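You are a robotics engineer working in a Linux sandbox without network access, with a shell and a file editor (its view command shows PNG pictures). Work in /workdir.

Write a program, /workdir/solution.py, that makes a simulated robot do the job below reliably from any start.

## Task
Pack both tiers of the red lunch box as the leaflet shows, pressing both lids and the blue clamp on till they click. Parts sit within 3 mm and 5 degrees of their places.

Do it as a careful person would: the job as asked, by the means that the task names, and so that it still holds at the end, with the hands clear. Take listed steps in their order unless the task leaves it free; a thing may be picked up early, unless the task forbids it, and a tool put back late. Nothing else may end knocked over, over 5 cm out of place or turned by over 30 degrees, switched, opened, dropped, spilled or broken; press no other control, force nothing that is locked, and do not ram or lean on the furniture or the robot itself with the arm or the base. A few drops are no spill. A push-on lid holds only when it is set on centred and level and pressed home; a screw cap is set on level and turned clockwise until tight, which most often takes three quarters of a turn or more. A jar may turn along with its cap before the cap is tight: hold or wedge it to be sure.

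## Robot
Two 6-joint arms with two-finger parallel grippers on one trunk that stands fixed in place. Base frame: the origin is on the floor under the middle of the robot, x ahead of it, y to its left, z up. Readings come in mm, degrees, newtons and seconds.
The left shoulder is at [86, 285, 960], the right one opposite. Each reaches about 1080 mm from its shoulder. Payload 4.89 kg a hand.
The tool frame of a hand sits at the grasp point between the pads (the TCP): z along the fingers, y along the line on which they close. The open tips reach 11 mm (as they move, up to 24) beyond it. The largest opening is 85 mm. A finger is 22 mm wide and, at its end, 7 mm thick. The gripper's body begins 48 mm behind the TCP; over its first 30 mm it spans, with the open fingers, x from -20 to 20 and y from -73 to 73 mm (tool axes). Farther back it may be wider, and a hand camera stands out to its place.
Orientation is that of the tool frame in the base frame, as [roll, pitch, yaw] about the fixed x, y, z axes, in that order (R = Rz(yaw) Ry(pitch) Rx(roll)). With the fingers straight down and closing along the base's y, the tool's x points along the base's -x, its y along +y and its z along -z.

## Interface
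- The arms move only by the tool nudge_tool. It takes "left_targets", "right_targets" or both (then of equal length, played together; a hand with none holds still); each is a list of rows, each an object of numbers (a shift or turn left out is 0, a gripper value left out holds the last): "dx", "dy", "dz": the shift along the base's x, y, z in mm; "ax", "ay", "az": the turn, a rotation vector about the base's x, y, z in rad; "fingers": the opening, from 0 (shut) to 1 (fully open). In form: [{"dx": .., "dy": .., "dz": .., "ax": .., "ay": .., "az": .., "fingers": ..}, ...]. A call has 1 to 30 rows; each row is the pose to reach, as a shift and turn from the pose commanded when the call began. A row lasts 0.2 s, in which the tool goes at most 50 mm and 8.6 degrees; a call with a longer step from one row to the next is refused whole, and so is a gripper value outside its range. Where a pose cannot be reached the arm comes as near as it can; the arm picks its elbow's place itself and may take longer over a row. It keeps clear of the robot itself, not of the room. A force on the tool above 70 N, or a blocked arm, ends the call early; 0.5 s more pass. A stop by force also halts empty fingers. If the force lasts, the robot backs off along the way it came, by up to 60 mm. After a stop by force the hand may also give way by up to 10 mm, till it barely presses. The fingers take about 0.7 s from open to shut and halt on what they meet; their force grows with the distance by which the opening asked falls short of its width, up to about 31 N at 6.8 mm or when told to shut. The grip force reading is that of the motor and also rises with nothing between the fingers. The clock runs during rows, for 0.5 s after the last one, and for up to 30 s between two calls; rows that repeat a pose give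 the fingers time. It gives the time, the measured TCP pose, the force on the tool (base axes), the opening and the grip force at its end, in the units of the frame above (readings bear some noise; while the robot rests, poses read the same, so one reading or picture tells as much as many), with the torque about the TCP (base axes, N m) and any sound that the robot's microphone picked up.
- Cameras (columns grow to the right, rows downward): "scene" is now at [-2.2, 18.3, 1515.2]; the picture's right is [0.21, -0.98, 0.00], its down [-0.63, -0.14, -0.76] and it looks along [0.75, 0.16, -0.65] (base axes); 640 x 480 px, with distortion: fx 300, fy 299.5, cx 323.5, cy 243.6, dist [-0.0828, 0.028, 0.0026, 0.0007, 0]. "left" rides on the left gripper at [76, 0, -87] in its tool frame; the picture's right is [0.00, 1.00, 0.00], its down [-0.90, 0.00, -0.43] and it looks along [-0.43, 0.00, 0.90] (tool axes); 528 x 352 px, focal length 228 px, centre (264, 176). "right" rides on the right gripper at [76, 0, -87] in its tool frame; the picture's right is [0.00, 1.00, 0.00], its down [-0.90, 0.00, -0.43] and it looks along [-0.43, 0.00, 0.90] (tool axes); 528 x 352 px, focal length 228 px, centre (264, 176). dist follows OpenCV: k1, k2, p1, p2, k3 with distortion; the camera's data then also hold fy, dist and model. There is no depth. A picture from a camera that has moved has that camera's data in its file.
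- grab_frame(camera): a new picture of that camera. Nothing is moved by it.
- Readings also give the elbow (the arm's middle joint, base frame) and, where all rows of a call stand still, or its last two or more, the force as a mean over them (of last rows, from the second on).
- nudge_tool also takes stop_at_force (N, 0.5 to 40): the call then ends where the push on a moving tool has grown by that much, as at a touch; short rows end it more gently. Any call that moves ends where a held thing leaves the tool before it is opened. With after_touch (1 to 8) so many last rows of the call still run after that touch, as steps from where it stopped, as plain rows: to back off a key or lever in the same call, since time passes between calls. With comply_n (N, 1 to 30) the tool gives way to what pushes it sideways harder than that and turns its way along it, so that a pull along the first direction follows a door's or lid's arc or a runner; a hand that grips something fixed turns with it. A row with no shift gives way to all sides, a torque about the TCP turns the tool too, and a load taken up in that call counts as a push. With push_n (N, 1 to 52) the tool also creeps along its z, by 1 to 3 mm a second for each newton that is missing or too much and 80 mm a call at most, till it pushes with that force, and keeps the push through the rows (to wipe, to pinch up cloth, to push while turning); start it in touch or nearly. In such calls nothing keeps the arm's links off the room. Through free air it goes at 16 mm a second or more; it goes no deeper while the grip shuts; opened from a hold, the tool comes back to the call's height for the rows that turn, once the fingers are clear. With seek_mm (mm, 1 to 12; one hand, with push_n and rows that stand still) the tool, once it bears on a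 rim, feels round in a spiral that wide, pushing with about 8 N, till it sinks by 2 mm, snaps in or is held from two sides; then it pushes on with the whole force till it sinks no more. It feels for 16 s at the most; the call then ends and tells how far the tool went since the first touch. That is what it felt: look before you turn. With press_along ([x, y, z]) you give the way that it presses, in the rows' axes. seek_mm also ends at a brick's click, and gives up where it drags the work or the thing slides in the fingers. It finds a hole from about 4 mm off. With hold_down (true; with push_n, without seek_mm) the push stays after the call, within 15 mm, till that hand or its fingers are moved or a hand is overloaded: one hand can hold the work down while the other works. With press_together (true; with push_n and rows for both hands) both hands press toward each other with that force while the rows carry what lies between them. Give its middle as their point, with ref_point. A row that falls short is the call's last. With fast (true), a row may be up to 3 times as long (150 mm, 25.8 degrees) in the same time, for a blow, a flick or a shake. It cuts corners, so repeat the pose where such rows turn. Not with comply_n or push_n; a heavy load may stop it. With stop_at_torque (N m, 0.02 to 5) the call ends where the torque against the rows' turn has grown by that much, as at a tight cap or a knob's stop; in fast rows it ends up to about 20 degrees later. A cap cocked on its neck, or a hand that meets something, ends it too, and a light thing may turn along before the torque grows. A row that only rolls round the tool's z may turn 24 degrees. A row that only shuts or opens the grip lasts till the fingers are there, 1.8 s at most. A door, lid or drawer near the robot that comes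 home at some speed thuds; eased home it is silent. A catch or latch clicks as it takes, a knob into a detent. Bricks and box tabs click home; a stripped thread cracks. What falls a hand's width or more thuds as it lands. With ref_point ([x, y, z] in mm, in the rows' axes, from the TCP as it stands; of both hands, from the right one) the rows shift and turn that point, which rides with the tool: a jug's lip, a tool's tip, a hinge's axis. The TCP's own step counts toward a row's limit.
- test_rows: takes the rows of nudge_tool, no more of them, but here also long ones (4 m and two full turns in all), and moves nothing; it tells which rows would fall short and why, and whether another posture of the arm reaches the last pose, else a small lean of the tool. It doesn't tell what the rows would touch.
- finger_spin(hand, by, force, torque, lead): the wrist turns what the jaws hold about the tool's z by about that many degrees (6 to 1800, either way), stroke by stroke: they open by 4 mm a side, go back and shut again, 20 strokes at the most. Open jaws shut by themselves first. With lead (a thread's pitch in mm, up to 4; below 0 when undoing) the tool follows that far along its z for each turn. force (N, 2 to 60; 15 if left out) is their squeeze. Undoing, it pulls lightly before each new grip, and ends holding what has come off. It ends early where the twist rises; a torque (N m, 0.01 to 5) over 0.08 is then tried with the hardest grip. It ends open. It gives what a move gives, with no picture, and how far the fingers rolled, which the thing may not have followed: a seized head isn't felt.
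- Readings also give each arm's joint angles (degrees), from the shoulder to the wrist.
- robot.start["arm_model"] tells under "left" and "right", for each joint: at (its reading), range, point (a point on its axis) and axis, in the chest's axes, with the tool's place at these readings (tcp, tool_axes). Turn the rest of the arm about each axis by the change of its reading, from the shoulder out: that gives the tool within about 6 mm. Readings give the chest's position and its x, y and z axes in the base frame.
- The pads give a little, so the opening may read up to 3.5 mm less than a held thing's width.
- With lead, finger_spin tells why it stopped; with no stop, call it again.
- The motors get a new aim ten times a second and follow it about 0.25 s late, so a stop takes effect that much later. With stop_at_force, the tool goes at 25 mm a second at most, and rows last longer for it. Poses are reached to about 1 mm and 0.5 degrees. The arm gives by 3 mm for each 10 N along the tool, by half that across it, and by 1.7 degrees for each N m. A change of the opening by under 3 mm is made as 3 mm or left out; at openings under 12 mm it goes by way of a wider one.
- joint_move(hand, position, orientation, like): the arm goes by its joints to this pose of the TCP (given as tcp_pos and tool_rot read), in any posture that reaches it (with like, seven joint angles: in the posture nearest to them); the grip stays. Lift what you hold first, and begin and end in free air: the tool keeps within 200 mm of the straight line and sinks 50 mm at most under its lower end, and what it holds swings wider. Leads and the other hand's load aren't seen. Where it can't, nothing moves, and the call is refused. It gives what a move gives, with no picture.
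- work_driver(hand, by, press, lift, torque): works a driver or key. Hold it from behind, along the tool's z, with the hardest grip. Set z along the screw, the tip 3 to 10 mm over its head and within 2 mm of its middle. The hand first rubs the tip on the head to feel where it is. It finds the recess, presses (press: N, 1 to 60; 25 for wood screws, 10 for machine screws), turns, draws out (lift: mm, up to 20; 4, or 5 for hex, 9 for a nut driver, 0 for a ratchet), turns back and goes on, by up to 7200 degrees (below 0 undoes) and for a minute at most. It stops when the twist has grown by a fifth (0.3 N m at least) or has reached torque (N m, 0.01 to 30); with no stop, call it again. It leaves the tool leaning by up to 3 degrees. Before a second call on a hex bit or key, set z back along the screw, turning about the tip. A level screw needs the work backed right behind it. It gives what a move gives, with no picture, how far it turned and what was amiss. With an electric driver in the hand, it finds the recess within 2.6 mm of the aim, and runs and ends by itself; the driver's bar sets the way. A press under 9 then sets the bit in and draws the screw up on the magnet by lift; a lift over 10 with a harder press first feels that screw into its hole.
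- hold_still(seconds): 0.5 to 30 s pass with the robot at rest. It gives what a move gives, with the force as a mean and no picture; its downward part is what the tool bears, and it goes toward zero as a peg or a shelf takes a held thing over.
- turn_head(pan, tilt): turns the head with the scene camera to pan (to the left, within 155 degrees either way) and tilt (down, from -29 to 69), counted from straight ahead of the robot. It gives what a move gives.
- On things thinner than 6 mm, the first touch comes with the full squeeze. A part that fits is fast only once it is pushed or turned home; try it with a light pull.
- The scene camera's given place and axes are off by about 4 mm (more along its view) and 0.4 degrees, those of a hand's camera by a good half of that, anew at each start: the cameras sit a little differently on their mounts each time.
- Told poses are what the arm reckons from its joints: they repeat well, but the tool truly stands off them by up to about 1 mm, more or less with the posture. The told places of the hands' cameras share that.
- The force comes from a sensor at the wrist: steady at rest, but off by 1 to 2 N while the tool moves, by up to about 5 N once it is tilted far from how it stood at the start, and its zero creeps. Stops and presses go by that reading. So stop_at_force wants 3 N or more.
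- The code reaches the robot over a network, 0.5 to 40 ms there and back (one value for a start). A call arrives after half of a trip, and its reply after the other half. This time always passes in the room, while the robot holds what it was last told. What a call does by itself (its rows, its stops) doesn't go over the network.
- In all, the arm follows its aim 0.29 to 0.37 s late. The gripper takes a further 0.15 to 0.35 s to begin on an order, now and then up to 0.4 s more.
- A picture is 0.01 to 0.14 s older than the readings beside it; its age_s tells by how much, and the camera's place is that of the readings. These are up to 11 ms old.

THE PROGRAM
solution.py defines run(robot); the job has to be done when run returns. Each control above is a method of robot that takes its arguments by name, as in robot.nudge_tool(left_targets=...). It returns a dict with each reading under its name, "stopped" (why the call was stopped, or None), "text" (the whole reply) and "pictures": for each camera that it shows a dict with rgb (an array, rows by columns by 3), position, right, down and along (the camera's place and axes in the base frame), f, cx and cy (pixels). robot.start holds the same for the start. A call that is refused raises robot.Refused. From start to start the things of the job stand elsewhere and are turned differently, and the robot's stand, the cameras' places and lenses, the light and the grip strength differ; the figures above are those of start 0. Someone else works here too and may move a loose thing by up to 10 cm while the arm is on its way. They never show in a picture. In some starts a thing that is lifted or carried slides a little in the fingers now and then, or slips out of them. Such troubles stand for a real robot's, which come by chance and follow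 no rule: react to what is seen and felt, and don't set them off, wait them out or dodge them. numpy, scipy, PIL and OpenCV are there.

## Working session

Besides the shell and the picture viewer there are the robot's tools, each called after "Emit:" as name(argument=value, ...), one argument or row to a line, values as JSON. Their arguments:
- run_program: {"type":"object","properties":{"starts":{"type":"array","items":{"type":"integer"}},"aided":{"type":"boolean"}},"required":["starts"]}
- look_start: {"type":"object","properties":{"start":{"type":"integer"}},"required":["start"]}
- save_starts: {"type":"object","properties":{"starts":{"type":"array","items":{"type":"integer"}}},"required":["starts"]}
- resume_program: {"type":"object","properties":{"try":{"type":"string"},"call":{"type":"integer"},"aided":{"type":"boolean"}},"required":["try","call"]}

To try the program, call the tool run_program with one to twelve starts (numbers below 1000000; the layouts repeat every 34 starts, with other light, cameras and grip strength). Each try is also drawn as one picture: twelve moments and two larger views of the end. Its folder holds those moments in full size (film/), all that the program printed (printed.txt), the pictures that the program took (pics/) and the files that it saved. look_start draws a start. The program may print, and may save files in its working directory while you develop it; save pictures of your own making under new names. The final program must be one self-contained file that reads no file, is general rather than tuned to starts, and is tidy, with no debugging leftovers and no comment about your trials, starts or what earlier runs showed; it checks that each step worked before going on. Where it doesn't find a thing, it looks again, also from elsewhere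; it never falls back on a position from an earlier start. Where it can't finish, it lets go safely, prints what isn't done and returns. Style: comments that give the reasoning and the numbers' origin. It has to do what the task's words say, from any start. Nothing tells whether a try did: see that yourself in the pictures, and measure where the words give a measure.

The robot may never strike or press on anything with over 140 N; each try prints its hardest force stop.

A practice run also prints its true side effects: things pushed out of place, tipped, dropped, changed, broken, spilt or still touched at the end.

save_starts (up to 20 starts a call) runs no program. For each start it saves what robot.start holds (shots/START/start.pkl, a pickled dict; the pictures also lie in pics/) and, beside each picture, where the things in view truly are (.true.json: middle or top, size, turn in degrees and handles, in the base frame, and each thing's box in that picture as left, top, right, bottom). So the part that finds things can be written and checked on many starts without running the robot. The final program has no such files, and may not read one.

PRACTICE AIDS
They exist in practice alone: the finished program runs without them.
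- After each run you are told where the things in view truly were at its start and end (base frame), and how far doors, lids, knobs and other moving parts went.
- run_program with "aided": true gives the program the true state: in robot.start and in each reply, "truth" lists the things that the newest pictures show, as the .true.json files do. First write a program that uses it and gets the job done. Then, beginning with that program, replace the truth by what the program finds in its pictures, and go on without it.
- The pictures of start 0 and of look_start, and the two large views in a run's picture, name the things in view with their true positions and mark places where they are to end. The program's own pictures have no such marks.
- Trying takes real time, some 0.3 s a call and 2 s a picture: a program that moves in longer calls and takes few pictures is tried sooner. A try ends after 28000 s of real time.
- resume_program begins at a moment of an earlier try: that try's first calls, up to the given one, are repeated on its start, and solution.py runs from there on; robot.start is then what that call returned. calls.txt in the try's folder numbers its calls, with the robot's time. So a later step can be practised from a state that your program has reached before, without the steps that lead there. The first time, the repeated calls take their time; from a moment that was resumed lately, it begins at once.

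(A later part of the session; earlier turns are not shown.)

```bash
cd /workdir; cat src/g_job.py
```

```text
# ------------------------------------------------------------------- the job

class Place:
    """Where the leaflet wants one part: on which base, where along and across the box
    and turned how, and how high its bottom then is over the table."""

    def __init__(self, shape, base, x, y, yaw, level):
        self.shape, self.base, self.level = shape, base, TABLE + level
        self.local = pose((x, y, 0), turn(Z * yaw))
        self.thing, self.done, self.tries = None, False, 0

    def pose(self, base):
        place = base.pose @ self.local
        return pose(np.r_[place[:2, 3], self.level + self.shape.half[2]], place[:3, :3])


def leaflet():
    """The leaflet's steps in their order.  x runs along the box toward the end with the
    ribs; the places were measured on the leaflet's drawings, with the box as the scale."""
    return [Place(shape, base, x, y, yaw, level) for shape, base, level, yaw, spots in (
        (DIVIDER, BOX, 4, 90, [(26, 0)]),
        (ROLL, BOX, 4, 90, [(-65, 0), (-29.8, 0), (5.4, 0)]),
        (TOAST, BOX, 4, 90, [(41.7, 0), (68.6, 0)]),
        (INNER_LID, BOX, 41, 0, [(0, 0)]),
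        (TIER, INNER_LID, 55, 0, [(0, 0)]),
        (SALAD, TIER, 64.5, 0, [(-58.2, 0)]),
        (STEW, TIER, 64.5, 0, [(58.2, 0)]),
        (OMELETTE, TIER, 64.5, 0, [(0, 35.4), (0, 12.4)]),
        (SAUSAGE, TIER, 64.5, 0, [(0, -11.8), (0, -35.2)]),
        (BROCCOLI, TIER, 64.5, 0, [(-55.2, 36), (55.2, 36)]),
        (TOMATO, TIER, 64.5, 0, [(-55.2, -36), (55.2, -36)]),
        (LID, TIER, 96, 0, [(0, 0)]),
        (CLAMP, LID, 13.2, 90, [(0, 0)])) for x, y in spots]


CLICKING = (INNER_LID, LID, CLAMP)
# The left camera's places (x, y), headings and slants that show its half of the table
# from three sides; the right one's are mirrored.
SURVEY = ((780, 440, 90, 25), (780, 230, 90, 25), (740, 30, 80, 25), (700, 120, 10, 30), (540, 110, 0, 30),
          (560, 450, 0, 30), (720, 430, 0, 30), (780, 560, -90, 25), (780, 300, -90, 25), (720, 80, -70, 30))


class Job:
    def __init__(self, robot):
        self.table = Table()
        self.arms = [Arm(robot, side, self.table) for side in ('left', 'right')]
        self.active = self.arms[0]
        self.places = leaflet()
        self.surveys = 0
        self.strayed = None         # a part of the box that has to be found again

    def use(self, arm):
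        """Only one arm at a time is over the table."""
        for other in self.arms:
            if other is not arm:
                other.park()
        self.active = arm
        return arm

    def base_of(self, place):
        return self.table.of(place.base)[0]

    # ---- looking

    def survey(self):
        """Pictures of the whole table, each time from somewhat different places."""
        shift = np.array(((0, 0, 0), (30, 60, -25), (-20, -60, -25))[self.surveys % 3])
        self.surveys += 1
        views = []
        for arm in self.arms:
            self.use(arm).set_fingers(OPEN)
            for x, y, course, slant in SURVEY:
                eye = (np.array([x, y, 1050]) + shift) * (1, arm.sign, 1)
                arm.travel(arm.within_reach([arm.viewpoint(eye, arm.sign * course, slant)])[0])
                views.append(arm.look())
        return views

    def take_stock(self):
        for arm in self.arms:
            arm.park()
        views = self.survey()
        for arm in self.arms:
            greys = np.vstack([view.greys()[1] for view in views if view.camera is arm.camera])
            arm.camera.balance = np.median(greys / greys.mean(1, keepdims=True), 0).astype(np.float32)
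        if self.table.take_stock(views):
            views += self.survey()
            self.table.find_stock(views)
        if not self.table.of(BOX):
            raise Trouble('the lunch box is not to be seen')
        self.table.face_box(views)
        for arm in self.arms[::-1]:
            self.touch_table(arm)
            for view in views:
                if view.camera is arm.camera:
                    view.tool = shifted(view.tool, Z * arm.bias)
                    view.update()
        self.table.calibrate(views)

    def touch_table(self, arm):
        """Ties the arm's heights to the table, by a touch on a free spot near the box."""
        room = self.table.room(self.table.without(self.table.board))
        merit = np.minimum(room, 60) - np.linalg.norm(MAP[..., :2] - self.table.of(BOX)[0].middle[:2], axis=2) / 20
        merit += np.minimum(spare_reach(arm, MAP + Z * (TABLE + 60)) - 20, 0)
        spot = MAP[np.unravel_index(np.argmax(merit), merit.shape)]
        level, space = float(self.table.ground(spot)), arm.space()
        tools = [pose(spot + Z * (level + tip_reach(16)), turn(Z * yaw) @ turn(Y * 180)) for yaw in range(-90, 91, 30)]
        tool = max(tools, key=lambda tool: space.shaft(arm, tool, 16, ROOMY) - arm.strain(tool))
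        self.use(arm).set_fingers(16)
        arm.travel(shifted(tool, Z * 20))
        if not arm.go(shifted(tool, Z * -10), 2, stop_at_force=4):
            raise Trouble('the table is lower than it looks')
        arm.go(shifted(arm.aim, Z * -2.5), pressing=True)
        bias = level + tip_reach(arm.opening) - arm.tool[2, 3]
        arm.rise(25)
        if abs(bias) < 3:       # the arm's reckoning is better than that, so something lay in the way
            arm.bias = bias
            arm.tool = arm.aim = shifted(arm.tool, Z * bias)

    def looker(self, thing):
        """The arm that reaches the thing best, with a preference for the one at work."""
        return self.use(max(self.arms, key=lambda arm: min(spare_reach(arm, thing.middle), 60) + 25 * (arm is self.active)))

    def inspect(self, thing):
        """Measures a thing from close by.  If it isn't where it was, looks ever farther afield."""
        for attempt in range(4):
            arm = self.looker(thing)
            views = arm.look_at(thing, 3 if thing.shape in (ROLL, TOAST, BROCCOLI) else 2)
            self.table.notice(views, thing)
            if self.table.locate(thing, views, 15) and support(thing, views[-1:], self.table.without(thing)) > 0.2:
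                return views
            print(f'The {thing.shape.name} is not where it was; looking for it.')
            if not (attempt < 2 and self.table.locate(thing, arm.look_at(thing, 3, 130), 160)):
                views = self.survey()
                self.table.notice(views, thing)
                self.table.locate(thing, views, 1e4)
        raise Trouble(f'the {thing.shape.name} is not to be found')

    # ---- handling

    def take(self, thing, move):
        arm, grip = self.use(move.arm), move.grip
        space = self.table.space(thing, thing.pose)
        tool = move.start @ grip.tool
        arm.set_fingers(space.widest(arm, tool, grip.width))
        arm.travel(arm.within_reach([tool @ pose(Z * -35)])[0])

        # A last look: someone may have moved it, and this arm's own camera knows best.
        views, before, others = [arm.look()], thing.pose, self.table.without(thing)
        fit([thing], views, [leeway((2, 2, 0.5), (0.5, 0.5, 2))], others, (5, 3, 2, 1.5))
        if support(thing, views, others) < 0.2:
            thing.pose = before
            raise Mishap(f'the {thing.shape.name} has gone from under the hand')
        tool = thing.pose @ inverse(before) @ tool
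        arm.go(tool @ pose(Z * -25))
        if arm.go(tool, 4, stop_at_force=6):
            arm.go(tool @ pose(Z * -35))
            raise Mishap(f'the fingers met something beside the {thing.shape.name}')
        if not arm.close_on(grip):
            self.let_go(arm, space.widest(arm, tool, grip.width), 35)
            raise Mishap(f'the fingers missed the {thing.shape.name}')
        arm.load, arm.hold, arm.grip = thing, inverse(grip.tool), grip
        thing.packed = False
        arm.rise(float(space.lift(thing.corners()[:, 2].min())))

    def let_go(self, arm, opening, lift):
        arm.load = None
        arm.set_fingers(opening)
        arm.rise(lift)

    def measure_load(self, arm):
        """Finds how the part really sits in the hand, and returns a view of the rest."""
        thing, view = arm.load, arm.look()
        around, others = view.ignoring(thing), self.table.without(thing)
        # Flat pads square up a flat part, but anything may swivel between them.
        twist = (0.3, 6, 1) if thing.shape.form == 'flat' else (0.1, 0.1, 0.1) if thing.shape is TOMATO else (2, 4, 3)
        results, before = [], thing.pose
        for sag in (0, 5, 10):
            thing.pose = shifted(before, Z * -sag)
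            fit([thing], [view], [leeway((3, 0.7, 1), twist, arm.tool[:3, :3])], others, (10, 6, 4, 3, 2, 1.5))
            results.append((support(thing, [view], others) - sag / 100, thing.pose))
        thing.score, thing.pose = max(results, key=lambda result: result[0])
        if thing.score < 0.2:
            thing.pose = before
            raise Mishap(f'the {thing.shape.name} does not sit in the hand as it should')
        arm.hold = inverse(arm.tool) @ thing.pose
        return around

    @staticmethod
    def tool_for(arm, goal):
        """The tool pose that puts the load at the goal; round food may face any way."""
        if arm.load.shape.form == 'round':
            planned = goal @ arm.grip.tool
            held = planned @ arm.hold
            goal = pose(goal[:3, 3], turn_onto(held[:3, 2], goal[:3, 2]) @ held[:3, :3])
        return goal @ inverse(arm.hold)

    def put(self, arm, goal, place=None):
        """Sets the load down at the goal, which is its place or a free spot."""
        thing = arm.load
        lift = Z * self.table.space(thing, goal).lift(moved(goal, thing.shape.corners)[:, 2].min())
        views = []
        if place and thing.shape in (INNER_LID, TIER, LID):
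            # It will hide its base, so that is measured from both sides first.  The hand keeps
            # its attitude, which makes the camera's errors the same for both.
            for side in (-1, 1):
                arm.travel(arm.clear_above(shifted(self.tool_for(arm, goal), lift + 15 * Z + side * 110 * goal[:3, 1])))
                views.append(arm.look().ignoring(thing))
        arm.travel(shifted(self.tool_for(arm, goal), lift))
        views.append(self.measure_load(arm))
        if place:
            base = self.base_of(place)
            relative = inverse(base.pose) @ goal
            if not self.table.follow(base, views, thing):
                self.strayed = base
                raise Mishap(f'the {base.shape.name} is not where it was')
            goal = base.pose @ relative
        else:
            self.table.notice(views, thing)
        tool, space = self.tool_for(arm, goal), self.table.space(thing, goal)
        if place and space.shaft(arm, tool, arm.grip.width + SNUG) < -1.5:
            raise Mishap(f'the {thing.shape.name} has shifted too far in the hand')
        arm.go(arm.within_reach([shifted(tool, lift)])[0])
        if place and thing.shape.form == 'flat':
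            self.seat(arm, goal)
        else:
            arm.go(shifted(tool, Z * -0.3), 3, stop_at_force=4)
            if arm.tool[2, 3] - tool[2, 3] > 4:
                arm.rise(lift[2])
                raise Mishap(f'the {thing.shape.name} met something on its way down')
        self.let_go(arm, space.widest(arm, arm.tool, arm.grip.width), lift[2])
        thing.packed = place is not None
        if place and thing.shape in (*CLICKING, TIER):
            thing.pose = place.pose(self.base_of(place))

    def seat(self, arm, goal):
        """Lowers a rigid part into its place, where it has about half a millimetre of play."""
        thing, fitting, offset = arm.load, Fitting(arm.load.shape), np.zeros(3)
        for _ in range(14):
            tool = goal @ pose((*offset[:2], 0), turn(Z * offset[2])) @ inverse(arm.hold)
            arm.go(pose(np.r_[tool[:2, 3], arm.tool[2, 3]], tool[:3, :3]))
            free = arm.sense()
            arm.go(shifted(tool, Z * -1), 1.5, stop_at_force=4)
            above, tried = arm.tool[2, 3] - tool[2, 3], inverse(goal) @ thing.pose
            if above < 0.6 * fitting.heights.min():
                if self.press_home(arm, tool):
                    return
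                lever = np.zeros(2)
            else:
                lever = self.feel(arm, free)
            offset = fitting.next_offset(np.r_[tried[:2, 3], heading(tried[:3, 0])], above, lever)
            arm.go(shifted(arm.tool, Z * (max(fitting.heights.min() - above, 0) + 3)))
        arm.rise(30)
        raise Mishap(f'the {thing.shape.name} does not go in')

    @staticmethod
    def press_home(arm, tool):
        """Presses the part down, till it clicks if it has a catch; returns whether it did."""
        clicks, catch = arm.clicks, arm.load.shape in CLICKING
        while arm.clicks == clicks and arm.force[2] < (38 if catch else 5) and arm.aim[2, 3] > tool[2, 3] - 18:
            arm.go(shifted(arm.aim, Z * -2), pressing=True)
        arm.go(shifted(arm.aim, Z * (arm.tool[2, 3] - arm.aim[2, 3])))
        return arm.clicks > clicks or not catch

    @staticmethod
    def feel(arm, free):
        """Presses lightly on whatever is in the way.  The torque tells where the part bears."""
        arm.go(shifted(arm.aim, Z * -2.5), pressing=True)
        force, torque, _ = (now - before for now, before in zip(arm.sense(), free))
        drop = arm.tool[2, 3] - arm.load.corners()[:, 2].min()
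        lever = np.cross(Z, torque + drop * np.cross(Z, force)) / max(force[2], 1)
        return moved(inverse(arm.load.pose), arm.tool[:3, 3] + lever)[:2]

    # ---- deciding

    def takers(self, place):
        """The arms that reach the place."""
        point = place.pose(self.base_of(place))[:3, 3] + Z * 70
        return [arm for arm in self.arms if spare_reach(arm, point) > 0] or self.arms

    def direct(self, thing, start, place, ignored=()):
        goal = place.pose(self.base_of(place))
        return best_move(self.arms, Thing(thing.shape, start), [(twin, 0) for twin in twins(thing.shape, goal)],
                         self.table.space(thing, start, ignored), self.table.space(thing, goal, ignored))

    def aside(self, thing, takers, keep_clear=(), ignored=()):
        goals = resting_goals(self.table, thing, free_spots(self.table, thing, self.arms, takers, keep_clear))
        return best_move(self.arms, thing, goals, self.table.space(thing, thing.pose, ignored),
                         Space(self.table, self.table.without(thing))) if goals else None

    def plan(self, thing, place, ignored=()):
        """The next move toward a place, and whether it gets there.  A detour by a free spot
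        is worth it where it saves much leaning or squeezing."""
        direct = self.direct(thing, thing.pose, place, ignored)
        if direct and direct.cost < 11:
            return direct, True
        detour = self.aside(thing, self.takers(place), ignored=ignored)
        if detour and angle(detour.goal[:3, 2], Z) < 5:
            then = self.direct(thing, detour.goal, place, ignored)
            if not then or (direct and direct.cost < detour.cost + then.cost + 3):
                return direct, True
        return (direct, True) if direct and (not detour or direct.cost < detour.cost) else (detour, False)

    def carry(self, thing, move, place=None):
        if not move:
            raise Mishap(f'there is no way to move the {thing.shape.name}')
        self.take(thing, move)
        self.put(move.arm, move.goal, place)

    def make_room(self, thing, place):
        """Moves away a loose neighbour that keeps the hand from the thing or its place."""
        goal = Thing(thing.shape, place.pose(self.base_of(place)))
        loose = sorted((other for other in self.table.without(thing)[2:] if not other.packed), key=lambda other: min(
            cKDTree(other.cloud()).query([thing.middle + 30 * Z, goal.middle + 60 * Z])[0]))
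        for count in range(1, min(len(loose), 4) + 1):
            if self.plan(thing, place, loose[:count])[0]:
                blocker = loose[count - 1]
                self.inspect(blocker)
                self.carry(blocker, self.aside(blocker, self.arms, [Thing(LID, thing.pose), Thing(BOARD, goal.pose)]))
                return
        raise Mishap(f'the {thing.shape.name} cannot be gripped')

    def draw_box_near(self):
        """Makes the next move toward having the box within reach; returns whether it is."""
        box = self.table.of(BOX)[0]
        goal, in_way = nearer_box(self.table, self.arms, [place for place in self.places if not place.done])
        if np.allclose(goal, box.pose):
            return True
        thing = min(in_way, key=lambda thing: thing.tilt, default=box)
        self.inspect(thing)
        if in_way:
            self.carry(thing, self.aside(thing, self.arms, [Thing(BOX, goal @ pose(shift)) for shift in block((-12, 12), (-12, 12), [0])]))
        else:
            self.carry(box, best_move(self.arms, box, [(goal, 0)], self.table.space(box, box.pose), self.table.space(box, goal)))
            box.packed = True
            self.inspect(box)
        return False

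    def recover(self):
        """Empties the hand after a mishap.  What it may still hold is set down on a free spot."""
        arm = self.active
        thing = arm.load
        if not thing:
            return
        if not arm.feels_load():
            self.let_go(arm, arm.opening, 20)
            thing.pose = self.table.settled(thing)
            return
        goals = resting_goals(self.table, thing, free_spots(self.table, thing, [arm], [arm]))
        goal = End(arm, arm.space(), thing.shape, goals, [arm.grip]).best(0, 1e3)[1]
        tool = self.tool_for(arm, pose(goals[0][0][:3, 3], thing.pose[:3, :3]) if goal is None else goal)
        arm.travel(shifted(tool, Z * 40))
        arm.go(tool, 3, stop_at_force=4)
        self.let_go(arm, arm.grip.width + 16, 35)

    def attempt(self, step, *arguments):
        """Runs one step of the job and returns its result; None after a mishap."""
        try:
            self.recover()
            if self.strayed:
                self.inspect(self.strayed)
                self.strayed = None
            return step(*arguments)
        except Mishap as mishap:
            print(f'Trying again: {mishap}.')

    def misplaced(self, place, allowed):
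        thing, goal = place.thing, place.pose(self.base_of(place))
        offset = thing.middle - goal[:3, 3]
        turned = {TOMATO: 0, SAUSAGE: mismatch(SAUSAGE, thing.pose, goal), BROCCOLI: thing.tilt / 8}.get(
            thing.shape, max(mismatch(thing.shape, thing.pose, goal), thing.tilt))
        return length(offset[:2]) > allowed or abs(offset[2]) > 2.5 or turned > 1.7 * allowed

    def choose(self, place):
        """Of the loose parts of its kind, the one that lies best."""
        for _ in range(3):
            loose = [thing for thing in self.table.of(place.shape) if all(thing is not other.thing for other in self.places)]
            if loose:
                return min(loose, key=lambda thing: thing.tilt + length(thing.middle - self.base_of(place).middle) / 20)
            self.table.find_stock(self.survey())
        raise Trouble(f'no {place.shape.name} is to be found')

    def work_on(self, place):
        """Looks at the place's part, and makes the next move if it isn't in place."""
        thing = place.thing = place.thing or self.choose(place)
        views = self.inspect(thing)
        if thing.packed and not self.misplaced(place, min(1.7 + 0.3 * place.tries, 2.7)):
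            place.done = True
            self.recheck(place, views)
            return
        move, arrives = self.plan(thing, place)
        if not move:
            self.make_room(thing, place)
            return
        self.carry(thing, move, place if arrives else None)
        place.done = arrives and thing.shape in (*CLICKING, TIER)

    def recheck(self, place, views):
        """The fingers may have nudged what was packed before."""
        for other in self.places:
            if other.done and other.base is place.base and other is not place:
                others = self.table.without(other.thing)
                if in_view(other.thing, views, others):
                    fit([other.thing], views, [leeway((3, 3, 0.3), (1, 1, 4))], others, (5, 3, 2, 1.5))
                    other.done = not self.misplaced(other, 2.7)

    def pack(self):
        self.take_stock()
        for _ in range(8):
            if self.attempt(self.draw_box_near):
                break
        while open_places := [place for place in self.places if not place.done]:
            place = open_places[0]
            if place.tries > 12:
                raise Trouble(f'the {place.shape.name} does not get into its place')
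            self.attempt(self.work_on, place)
            place.tries += 1


def run(robot):
    job = Job(robot)
    try:
        job.pack()
        print('The lunch box is packed and closed.')
    except (Trouble, Mishap) as trouble:
        print(f'Stopping: {trouble}. Not done:', ', '.join(place.shape.name for place in job.places if not place.done))
    job.strayed = None
    for arm in (job.active, *job.arms):
        job.attempt(arm.park)
```

```bash
cd /workdir/dev; cat hooks.py build.py ed.py ev.py data.py; cat exp7.py
```

```text
# ======================= development hooks (not part of the final program)
import pickle, time, traceback
np.set_printoptions(suppress=True, precision=1, linewidth=200)
_NAME = {'lunch box': BOX, 'box divider': DIVIDER, 'side dish tier': TIER, 'rice roll': ROLL, 'sesame toast finger': TOAST, 'salad cup': SALAD, 'stew cup': STEW, 'omelette slice': OMELETTE, 'small sausage': SAUSAGE, 'cherry tomato': TOMATO, 'broccoli floret': BROCCOLI}
_S = dict(truth=[], calls=0, pics=0, t=0, events=[], job=None, seen={}, verbose=False, last=None)


class _Robot:
    def __init__(self, robot):
        self._r = robot; self.start = robot.start; self.Refused = robot.Refused

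    def __getattr__(self, name):
        f = getattr(self._r, name)

        def call(**kw):
            rep = f(**kw); _S['calls'] += 1; _S['last'] = rep
            if name == 'grab_frame':
                _S['pics'] += 1; _S['truth'] = rep.get('truth') or []
            _S['t'] = rep.get('time_s', _S['t'])
            if rep.get('heard') or (rep.get('stopped') and 'as much as was asked' not in rep['stopped']):
                log('   !', rep.get('heard'), (rep.get('stopped') or '')[:200])
            return rep
        return call


def log(*a):
    with open('log.txt', 'a') as f:
        _print(f"[{_S['calls']}]", *a, file=f)


import builtins
_print = builtins.print


def print(*a):
    log('>>', *a)


def _true(thing):
    c = [t for t in _S['truth'] if _NAME.get(t['name']) is thing.shape]
    return min(c, key=lambda t: length(thing.middle - t['centre'])) if c else None


def _err(thing):
    t = _true(thing)
    if not t:
        return '(no truth)'
    sh = thing.shape
    y = t['yaw'] + (90 if sh in (ROLL, TOAST, DIVIDER) else 0)
    dy = (heading(thing.pose[:3, 0]) - y + 90) % 180 - 90 if sh.form != 'round' else 0
    return f"err {thing.middle - t['centre']} yaw {dy:.1f} tilt {thing.tilt:.0f}/{t['tilt']}"


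def _event(kind, thing, views, **more):
    job = _S['job']
    _S['events'].append(dict(kind=kind, call=_S['calls'], subject=job.table.things.index(thing) if thing in job.table.things else None,
        things=[(t.shape.name, t.pose, t.packed) for t in job.table.things], truth=_S['truth'],
        views=[(v.number, v.side, v.tool, v.opening) for v in views], **more))


def _wrap(cls, name):
    def deco(g):
        f = getattr(cls, name)
        static = isinstance(cls.__dict__[name], staticmethod)
        h = lambda *a, **k: g(f, *a, **k)
        setattr(cls, name, staticmethod(h) if static else h)
    return deco


@_wrap(Arm, 'look')
def _(f, arm):
    v = f(arm); v.number, v.side, v.opening = _S['calls'], arm.side, arm.opening
    _S['view'] = v
    return v


@_wrap(Job, 'take_stock')
def _(f, job):
    _S['job'] = job; f(job)
    log('stock', ' '.join(f'{t.shape.name[:3]}{t.score:.2f}' for t in job.table.things), 'bias', [round(a.bias, 2) for a in job.arms], [a.camera.error for a in job.arms])


@_wrap(Table, 'locate')
def _(f, table, thing, views, radius):
    _event('locate', thing, views, radius=radius); before = thing.pose
    r = f(table, thing, views, radius)
    s = ''
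    if thing.shape in (ROLL, TOAST):
        s = np.array([seeds(Thing(thing.shape, thing.pose @ pose(axes=turn(X * a))), views, table.without(thing)) for a in (0, 90, 180, 270)])
    log(f'  locate {thing.shape.name} r{radius} {r} at {thing.middle} s{thing.score:.2f} moved {length(thing.middle - before[:3, 3]):.1f}', _err(thing), s)
    return r


@_wrap(Table, 'follow')
def _(f, table, base, views, *ignored):
    _event('follow', base, views); before = base.pose
    r = f(table, base, views, *ignored)
    log(f'  follow {base.shape.name} s{base.score:.2f} moved {base.middle - before[:3, 3]} {heading(base.pose[:3, 0]) - heading(before[:3, 0]):.2f}', _err(base))
    return r


@_wrap(Job, 'carry')
def _(f, job, thing, move, place=None):
    if move:
        a, b = move.start @ move.grip.tool, move.goal @ move.grip.tool
        log(f'MOVE {thing.shape.name} {move.arm.side} -> {"place" if place else move.goal[:3, 3]} c{move.cost:.1f} g{move.grip.cost:.1f} w{move.grip.width:.0f} lean {angle(a[:3, 2], -Z):.0f}>{angle(b[:3, 2], -Z):.0f} tilt {thing.tilt:.0f}>{angle(move.goal[:3, 2], Z):.0f}')
    return f(job, thing, move, place)


@_wrap(Job, 'measure_load')
def _(f, job, arm):
    before, thing = arm.hold, arm.load
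    try:
        return f(job, arm)
    finally:
        now = thing.pose; thing.pose = arm.tool @ before; _event('load', thing, [_S['view']]); thing.pose = now
        log(f'  in hand s{thing.score:.2f} shift {arm.hold[:3, 3] - before[:3, 3]} turn {turn_vector(arm.hold[:3, :3] @ before[:3, :3].T)} opening {arm.opening}', _err(thing))


@_wrap(Fitting, 'next_offset')
def _(f, fitting, offset, above, lever):
    r = f(fitting, offset, above, lever)
    log(f'  feel at {np.round(offset, 2)} above {above:.1f} lever {lever} F {_S["F"]:.1f} -> {r}')
    return r


@_wrap(Job, 'feel')
def _(f, arm, free):
    r = f(arm, free); _S['F'] = arm.force[2] - free[0][2]
    return r


@_wrap(Job, 'press_home')
def _(f, arm, tool):
    out = []; go = arm.go; _S['F'] = 0
    def logged(*a, **k):
        r = go(*a, **k); out.append(f'{arm.tool[2, 3] - tool[2, 3]:.1f}/{arm.force[2]:.0f}N/{length(arm.torque[:2]) / 1000:.1f}'); return r
    arm.go = logged; z = arm.tool[2, 3] - tool[2, 3]
    try:
        r = f(arm, tool)
    finally:
        del arm.go
    log(f'  press from {z:.1f}: {r}', ' '.join(out))
    return r


@_wrap(Arm, 'close_on')
def _(f, arm, grip):
    out = []; sense = arm.sense
    def logged(*a):
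        r = sense(*a); out.append(f'{arm.opening}/{r[2]:.1f}'); return r
    arm.sense = logged
    try:
        r = f(arm, grip)
    finally:
        del arm.sense
    log(f'  close w{grip.width:.1f} {r} {arm.opening}/{arm.squeeze}', ' '.join(out))
    return r


@_wrap(Job, 'let_go')
def _(f, job, arm, opening, lift):
    log(f'  let go at bottom {arm.load.corners()[:, 2].min() - TABLE if arm.load else 0:.1f} F {arm.force} opening {arm.opening}>{opening:.1f}')
    f(job, arm, opening, lift)


@_wrap(Job, 'misplaced')
def _(f, job, place, allowed):
    r = f(job, place, allowed); thing = place.thing; base = job.base_of(place); goal = place.pose(base)
    t, b = _true(thing), _true(base); s = ''
    if t and b:
        a = min((b['yaw'], b['yaw'] + 180), key=lambda a: -turn(Z * a)[:, 0] @ base.pose[:3, 0])
        s = f"TRUE {turn(Z * -a) @ (np.array(t['centre']) - b['centre']) * (1, 1, 0) - place.local[:3, 3]} tilt {t['tilt']}"
    if r or not place.done:
        log(f'  check {thing.shape.name} {"OFF" if r else "ok"} {base.pose[:3, :3].T @ (thing.middle - goal[:3, 3])} turn {mismatch(thing.shape, thing.pose, goal):.1f}', s)
    return r


_run = run


def run(robot):
    t0 = time.time()
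    try:
        _run(_Robot(robot))
    except Exception:
        print(traceback.format_exc().strip())
    job = _S['job']
    if job:
        pickle.dump(dict(events=_S['events'], inside=job.table.inside, edge=job.table.edge,
                         cameras={a.side: a.camera.__dict__ for a in job.arms}), open('events.pkl', 'wb'))
    _print(open('log.txt').read().splitlines()[-1][:200])
    log('END', _S['t'], 'pics', _S['pics'], 'real', round(time.time() - t0), 'cpu', round(time.process_time()))
import sys,glob
src=''.join(open(f).read() for f in sorted(glob.glob('/workdir/src/*.py')))
for extra in sys.argv[1:]:
    src+=open(f'/workdir/dev/{extra}.py').read()
compile(src,'solution.py','exec'); open('/workdir/solution.py','w').write(src); print(len(src.splitlines()),'lines')
def sub(f,a,b):
    f='/workdir/src/'+f if '/' not in f else f
    s=open(f).read(); assert s.count(a)==1,(f,a,s.count(a)); open(f,'w').write(s.replace(a,b))
from data import *
np.set_printoptions(suppress=True, precision=2, linewidth=200)
SH={s.name:s for s in vars(sol).values() if isinstance(s,Shape)}
NAME = {'lunch box': BOX, 'box divider': DIVIDER, 'side dish tier': TIER, 'rice roll': ROLL, 'sesame toast finger': TOAST, 'salad cup': SALAD, 'stew cup': STEW, 'omelette slice': OMELETTE, 'small sausage': SAUSAGE, 'cherry tomato': TOMATO, 'broccoli floret': BROCCOLI}
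class Run:
    def __init__(s,name):
        s.dir=f'/workdir/runs/{name}'; s.name=name; s.d=pickle.load(open(s.dir+'/events.pkl','rb')); s.cams={}
        for k,v in s.d['cameras'].items():
            c=Camera.__new__(Camera); c.__dict__.update(v); s.cams[k]=c
        s.events=s.d['events']
        files=sorted((f for f in glob.glob(s.dir+'/pics/*.png') if not os.path.basename(f).startswith('000')),key=lambda f:int(os.path.basename(f).split('_')[0]))
        grabs=[int(l.split()[0]) for l in open(s.dir+'/calls.txt') if 'grab_frame' in l]
        s.files=dict(zip(grabs[::-1],files[::-1]))
    def view(s,n,side,tool,op):
        v=View(cv2.imread(s.files[n])[:,:,::-1].copy(),s.cams[side],tool,op); v.number=n; return v
    def load(s,e):
        T=Table(); T.inside=s.d['inside']; T.edge=s.d['edge']
        for n,p,k in e['things']:
            t=Thing(SH[n],p); t.packed=k; T.things.append(t)
        T.board=T.things[0]
        return T,(T.things[e['subject']] if e['subject'] is not None else None),[s.view(*v) for v in e['views']]
    def select(s,kind,name=None):
        return [e for e in s.events if e['kind']==kind and e['subject'] is not None and name in (None,e['things'][e['subject']][0])]
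def true(e,thing):
    c=[t for t in e['truth'] if NAME.get(t['name']) is thing.shape]
    return min(c,key=lambda t:length(thing.middle-t['centre'])) if c else None
def runs(*pats):
    return [Run(os.path.basename(d)) for p in pats for d in sorted(glob.glob(f'/workdir/runs/{p}*')) if os.path.exists(d+'/events.pkl')]
import sys,pickle,glob,time,cv2,numpy as np
import os
src=''.join(open(f).read() for f in sorted(glob.glob('/workdir/src/*.py')))
if not os.path.exists("/workdir/dev/sol.py") or open("/workdir/dev/sol.py").read()!=src: open("/workdir/dev/sol.py","w").write(src)
from sol import *
import sol
def mkview(f,cam):
    p=pickle.load(open(f,'rb')); v=View(p['rgb'],cam,pose(p['tcp'],p['R']),p['w']); v.picture=p; v.name=os.path.basename(f)[:-4]; return v
def mkcam(f):
    p=pickle.load(open(f,'rb')); return Camera(p,pose(p['tcp'],p['R']))
def survey(s):
    cams={k:mkcam(f'/workdir/runs/008_start{s}/sv_{k}_0.pkl') for k in ('left','right')}; vs=[]
    for k in cams:
        l=[mkview(f'/workdir/runs/008_start{s}/sv_{k}_{i}.pkl',cams[k]) for i in range(10)]
        g=np.vstack([v.greys()[1] for v in l]); cams[k].balance=np.median(g/g.mean(1,keepdims=True),0).astype(np.float32); vs+=l
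    return cams,vs,pickle.load(open(f'/workdir/runs/008_start{s}/scene.pkl','rb'))['truth']
def draw(v,things,S=2,others=None):
    im=cv2.resize((255*(v.rgb/255.)**.75).astype(np.uint8),None,fx=S,fy=S,interpolation=cv2.INTER_CUBIC)
    for t in things:
        for u in seen_edges(t,v,[o for o in (things if others is None else others) if o is not t])[1]:
            cv2.circle(im,tuple((((u+.5)*S-.5)*16).astype(int)),10,(0,255,255),-1,cv2.LINE_AA,4)
    return im
def crop(v,t,things,size=200,margin=1.25):
    c=v.project(t.middle); h=t.shape.radius*margin*v.focal/((t.middle-v.eye)@v.axes[2])+3; S=size/2/h
    A=np.array([[S,0,size/2-c[0]*S],[0,S,size/2-c[1]*S]]); im=cv2.warpAffine((255*(v.rgb/255.)**.75).astype(np.uint8),A,(size,size),flags=cv2.INTER_CUBIC)
    for u in seen_edges(t,v,[o for o in things if o is not t])[1]: cv2.circle(im,tuple(((u*S+A[:,2])*16).astype(int)),10,(0,255,255),-1,cv2.LINE_AA,4)
    return im
def sheet(ims,cols,out='/workdir/tmp/a.png'):
    ims=list(ims)
    while len(ims)%cols: ims.append(ims[0]*0)
    cv2.imwrite(out,np.vstack([np.hstack(ims[i:i+cols]) for i in range(0,len(ims),cols)])[:,:,::-1])


_leaflet = leaflet


def leaflet():
    return [p for p in _leaflet() if p.shape.form == 'flat']


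_press = Job.press_home


def _more(arm, tool):
    r = _press(arm, tool)
    if r and arm.load.shape in CLICKING:
        out = []
        while arm.force[2] < 36 and arm.aim[2, 3] > tool[2, 3] - 18:
            arm.go(shifted(arm.aim, Z * -3), pressing=True); out.append(f'{arm.tool[2, 3] - tool[2, 3]:.1f}/{arm.force[2]:.0f}N/{length(arm.torque[:2]) / 1000:.1f}')
        arm.go(shifted(arm.aim, Z * (arm.tool[2, 3] - arm.aim[2, 3])))
        log('  more', ' '.join(out))
    return r


Job.press_home = staticmethod(_more)
_work = Job.work_on


def _limited(job, place):
    if place.tries > 2: raise Trouble('enough')
    return _work(job, place)


Job.work_on = _limited
```

```bash
cd /workdir/dev; cat e12.py; cat /workdir/runs/021_start39/log.txt | cut -c1-220; ls /workdir/runs | tail -30; du -sh /workdir/runs; df -h /workdir | tail -1
```

```text
from ev import *
R=runs('019','021')
def tier(z1,t,bev=0):
    out=np.vstack([slab(172,104,12,7,z1-bev),rounded(172-2*bev,104-2*bev,12-bev,z1)]) if bev else slab(172,104,12,7,z1)
    return Shape('upper tier','black',wall(3,7,46)+[slab(158,90,5,0,9.5)],outline=[out],lines=[(rounded(172-2*t,104-2*t,12-t,z1),Z)] if t else [])
V=[tier(46,0),tier(46,3),tier(45.5,3),tier(46,3,.7)]
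ims=[]
for r in R:
    for e in r.select('load','upper tier')[:1]:
        T,t,vs=r.load(e); tr=true(e,t); tool=vs[0].tool
        print(r.name,'pre',t.middle-tr['centre'],round(t.tilt,1),tr['tilt'])
        for sh in V:
            o=[]
            for sag in (0,5):
                u=Thing(sh,shifted(t.pose,-Z*sag)); fit([u],vs,[leeway((3,.7,1),(.3,6,1),tool[:3,:3])],T.without(t),(10,6,4,3,2,1.5))
                o.append(f'{support(u,vs,T.without(t)):.2f} {(u.middle-tr["centre"]).round(1)} t{u.tilt:.1f}')
            print('   ',' | '.join(o))
        v=vs[0]; c=v.project(moved(t.pose,block((-86,86),(-52,52),[23]))); c=c[np.argsort(c[:,1])[:2]]; c=c[np.argmin(abs(c[:,0]-264))].astype(int)
        ims.append(cv2.resize((255*(v.rgb[max(c[1]-20,0):max(c[1]-20,0)+70,c[0]-35:c[0]+35]/255.)**.6).astype(np.uint8),(280,280),interpolation=cv2.INTER_CUBIC))
sheet(ims,4)
[55] stock boa0.59 lea0.51 lun0.74 red0.78 upp0.77 whi0.88 cla0.60 div0.81 sal0.78 ste0.73 ome0.73 ome0.64 toa0.78 toa0.67 ric0.81 ric0.80 ric0.74 tom0.65 tom0.55 sau0.80 sau0.67 bro0.81 bro0.74 bias [np.float64(0.15), n
[61]   locate divider r15 True at [619.7 205.1 747.1] s0.87 moved 0.0 err [-0.3  0.1  0.1] yaw -0.3 tilt 0/0 
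[61] MOVE divider left -> place c0.0 g0.0 w3 lean 0>0 tilt 0>0
[68]   close w2.9 True 2.9/28.2 
[72]   in hand s0.70 shift [ 0.2 -0.6 -0.3] turn [0.1 0.5 0.7] opening 2.9 err [0.1 1.2 0.7] yaw -0.6 tilt 0/0
[72]   follow lunch box s0.77 moved [0.6 1.  0. ] 0.10 err [0.3 1.1 0. ] yaw 0.3 tilt 0/0
[84]   feel at [0.1 0.3 0.2] above 31.8 lever [48.3 12.5] F 5.4 -> [ 0.  -0.3 -0. ]
[96]   feel at [0.1 0.4 0.3] above 31.6 lever [41.6  8.1] F 5.0 -> [ 0.1 -0.3 -0.1]
[108]   feel at [-0.6 -0.4  0.3] above 31.6 lever [50.7 30.9] F 3.8 -> [-0.  -0.1 -0.1]
[120]   feel at [-0.   0.1 -0.2] above 32.6 lever [-45.5  -3.2] F 5.5 -> [-0.1  0.3 -0.7]
[132]   feel at [-0.   0.6 -0.7] above 33.2 lever [-36.6  11. ] F 5.2 -> [ 0.  -0.7 -0.1]
[142]   press from 0.6: True 0.4/5N/0.2 0.5/4N/0.1
[142]   let go at bottom 4.0 F [-1.1  0.2  3.8] opening 2.9>18.9
[149]   follow lunch box s0.76 moved [ 0.3 -0.1 -0. ] 0.48 err [0.6 1.  0. ] yaw -0.3 tilt 0/0
[149]   locate divider r15 True at [813.7 144.  751.1] s0.85 moved 0.6 err [-0.3  1.   0.1] yaw -0.2 tilt 0/0 
[149]   check divider ok [-0.2  0.1  0. ] turn 0.1 TRUE [-1.  0. -0.] tilt 0
[154]   locate white lid r15 True at [752.3 648.2 743. ] s0.45 moved 2.8 (no truth) 
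[154] MOVE white lid left -> place c0.0 g0.0 w6 lean 0>0 tilt 0>0
[160]   close w6.0 True 6.1/32.2 
[168]   in hand s0.53 shift [0.5 0.  0.4] turn [0.  0.6 0. ] opening 6.1 (no truth)
[168]   follow lunch box s0.89 moved [-0.4 -0.  -0. ] -0.21 err [ 0.2  1.  -0. ] yaw -0.5 tilt 0/0
[180]    ! snap 
[181]   press from 0.6: True 0.5/5N/0.1 0.5/9N/0.2 0.4/12N/0.2 0.2/16N/0.2 -0.7/18N/0.3 -0.7/4N/0.1
[188]   more -0.7/7N/0.1 -0.7/12N/0.2 -0.8/18N/0.2 -0.8/23N/0.2 -0.9/28N/0.2 -1.7/32N/0.1
[188]   let go at bottom 38.3 F [ 0.9 -1.4  2.8] opening 6.1>22.0
[196]   locate upper tier r15 True at [782.7 353.6 752.7] s0.82 moved 0.3 err [-0.3  0.6 -0.3] yaw 0.4 tilt 0/0 
[196] MOVE upper tier left -> place c0.0 g0.0 w3 lean 0>0 tilt 0>0
[202]   close w3.0 True 2.9/28.9 
[209]   in hand s0.82 shift [ 0.6 -0.8  0.5] turn [ 0.1  0.9 -0.1] opening 2.9 err [-0.4 -0.4 -1. ] yaw -0.2 tilt 1/1
[209]   follow white lid s0.30 moved [ 1.5 -0.4 -0. ] -0.19 (no truth)
[219]   press from -0.5: True -0.6/4N/0.1 -0.6/7N/0.1 -0.5/1N/0.1
[219]   let go at bottom 54.5 F [-0.1 -0.1  0.6] opening 2.9>19.0
[226]   locate red lid r15 True at [998.7 554.4 740.7] s0.84 moved 0.3 (no truth) 
[226] MOVE red lid left -> place c8.2 g6.5 w52 lean 10>10 tilt 0>0
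[232]   close w52.0 True 51.8/33.4 
[239]   in hand s0.61 shift [ 0.9 -0.4 -0.2] turn [-0.  -0.1  0.3] opening 51.8 (no truth)
[239]   follow upper tier s0.70 moved [0.3 0.7 0. ] -0.28 err [0.  0.3 0. ] yaw 0.1 tilt 0/0
[252]    ! snap 
[253]   press from 1.5: True 1.3/4N/0.2 1.0/7N/0.2 0.8/9N/0.2 0.7/13N/0.2 0.6/17N/0.2 -0.3/19N/0.2 0.1/0N/0.1
[261]   more -0.0/5N/0.1 -0.0/11N/0.2 -0.1/17N/0.2 -0.2/22N/0.3 -2.1/24N/0.3 -2.2/30N/0.4 -2.3/35N/0.5
[261]   let go at bottom 93.9 F [-0.8 -0.1  2.5] opening 51.8>68.0
[268]   locate clamp r15 True at [942.9 318.6 787.5] s0.61 moved 0.3 (no truth) 
[268] MOVE clamp left -> place c3.6 g1.1 w8 lean 0>0 tilt 0>0
[275]   close w8.0 True 8.0/34.3 
[279]   in hand s0.72 shift [ 0.8 -0.1  0.1] turn [0.1 0.7 0. ] opening 8.0 (no truth)
[279]   follow red lid s0.70 moved [-1.  1. -0.] 0.60 (no truth)
[294]    ! snap 
[295]   press from 3.5: True 3.4/4N/0.1 3.4/7N/0.2 3.3/10N/0.2 3.2/14N/0.2 2.3/16N/0.2 2.6/1N/0.2
[303]   more 2.4/5N/0.3 2.3/10N/0.3 2.3/16N/0.3 2.3/21N/0.3 2.2/27N/0.3 2.1/31N/0.2 0.2/33N/0.2
[303]   let go at bottom 13.5 F [-1.2 -0.4 -0.3] opening 8.0>14.0
[305] >> The lunch box is packed and closed.
[306] END 512.1 pics 48 real 183 cpu 22
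011_start28
012_start34
012_start36
012_start37
012_start38
013_start34
013_start36
013_start37
014_start34
014_start37
015_start34
016_start34
016_start37
017_start37
018_start34
018_start37
018_start38
019_start34
019_start36
019_start37
019_start38
019_start39
019_start40
020_start34
020_start36
020_start39
020_start40
021_start34
021_start39
021_start40
1.4G	/workdir/runs
/dev/vda        252G  3.0G   79G   4% /
```

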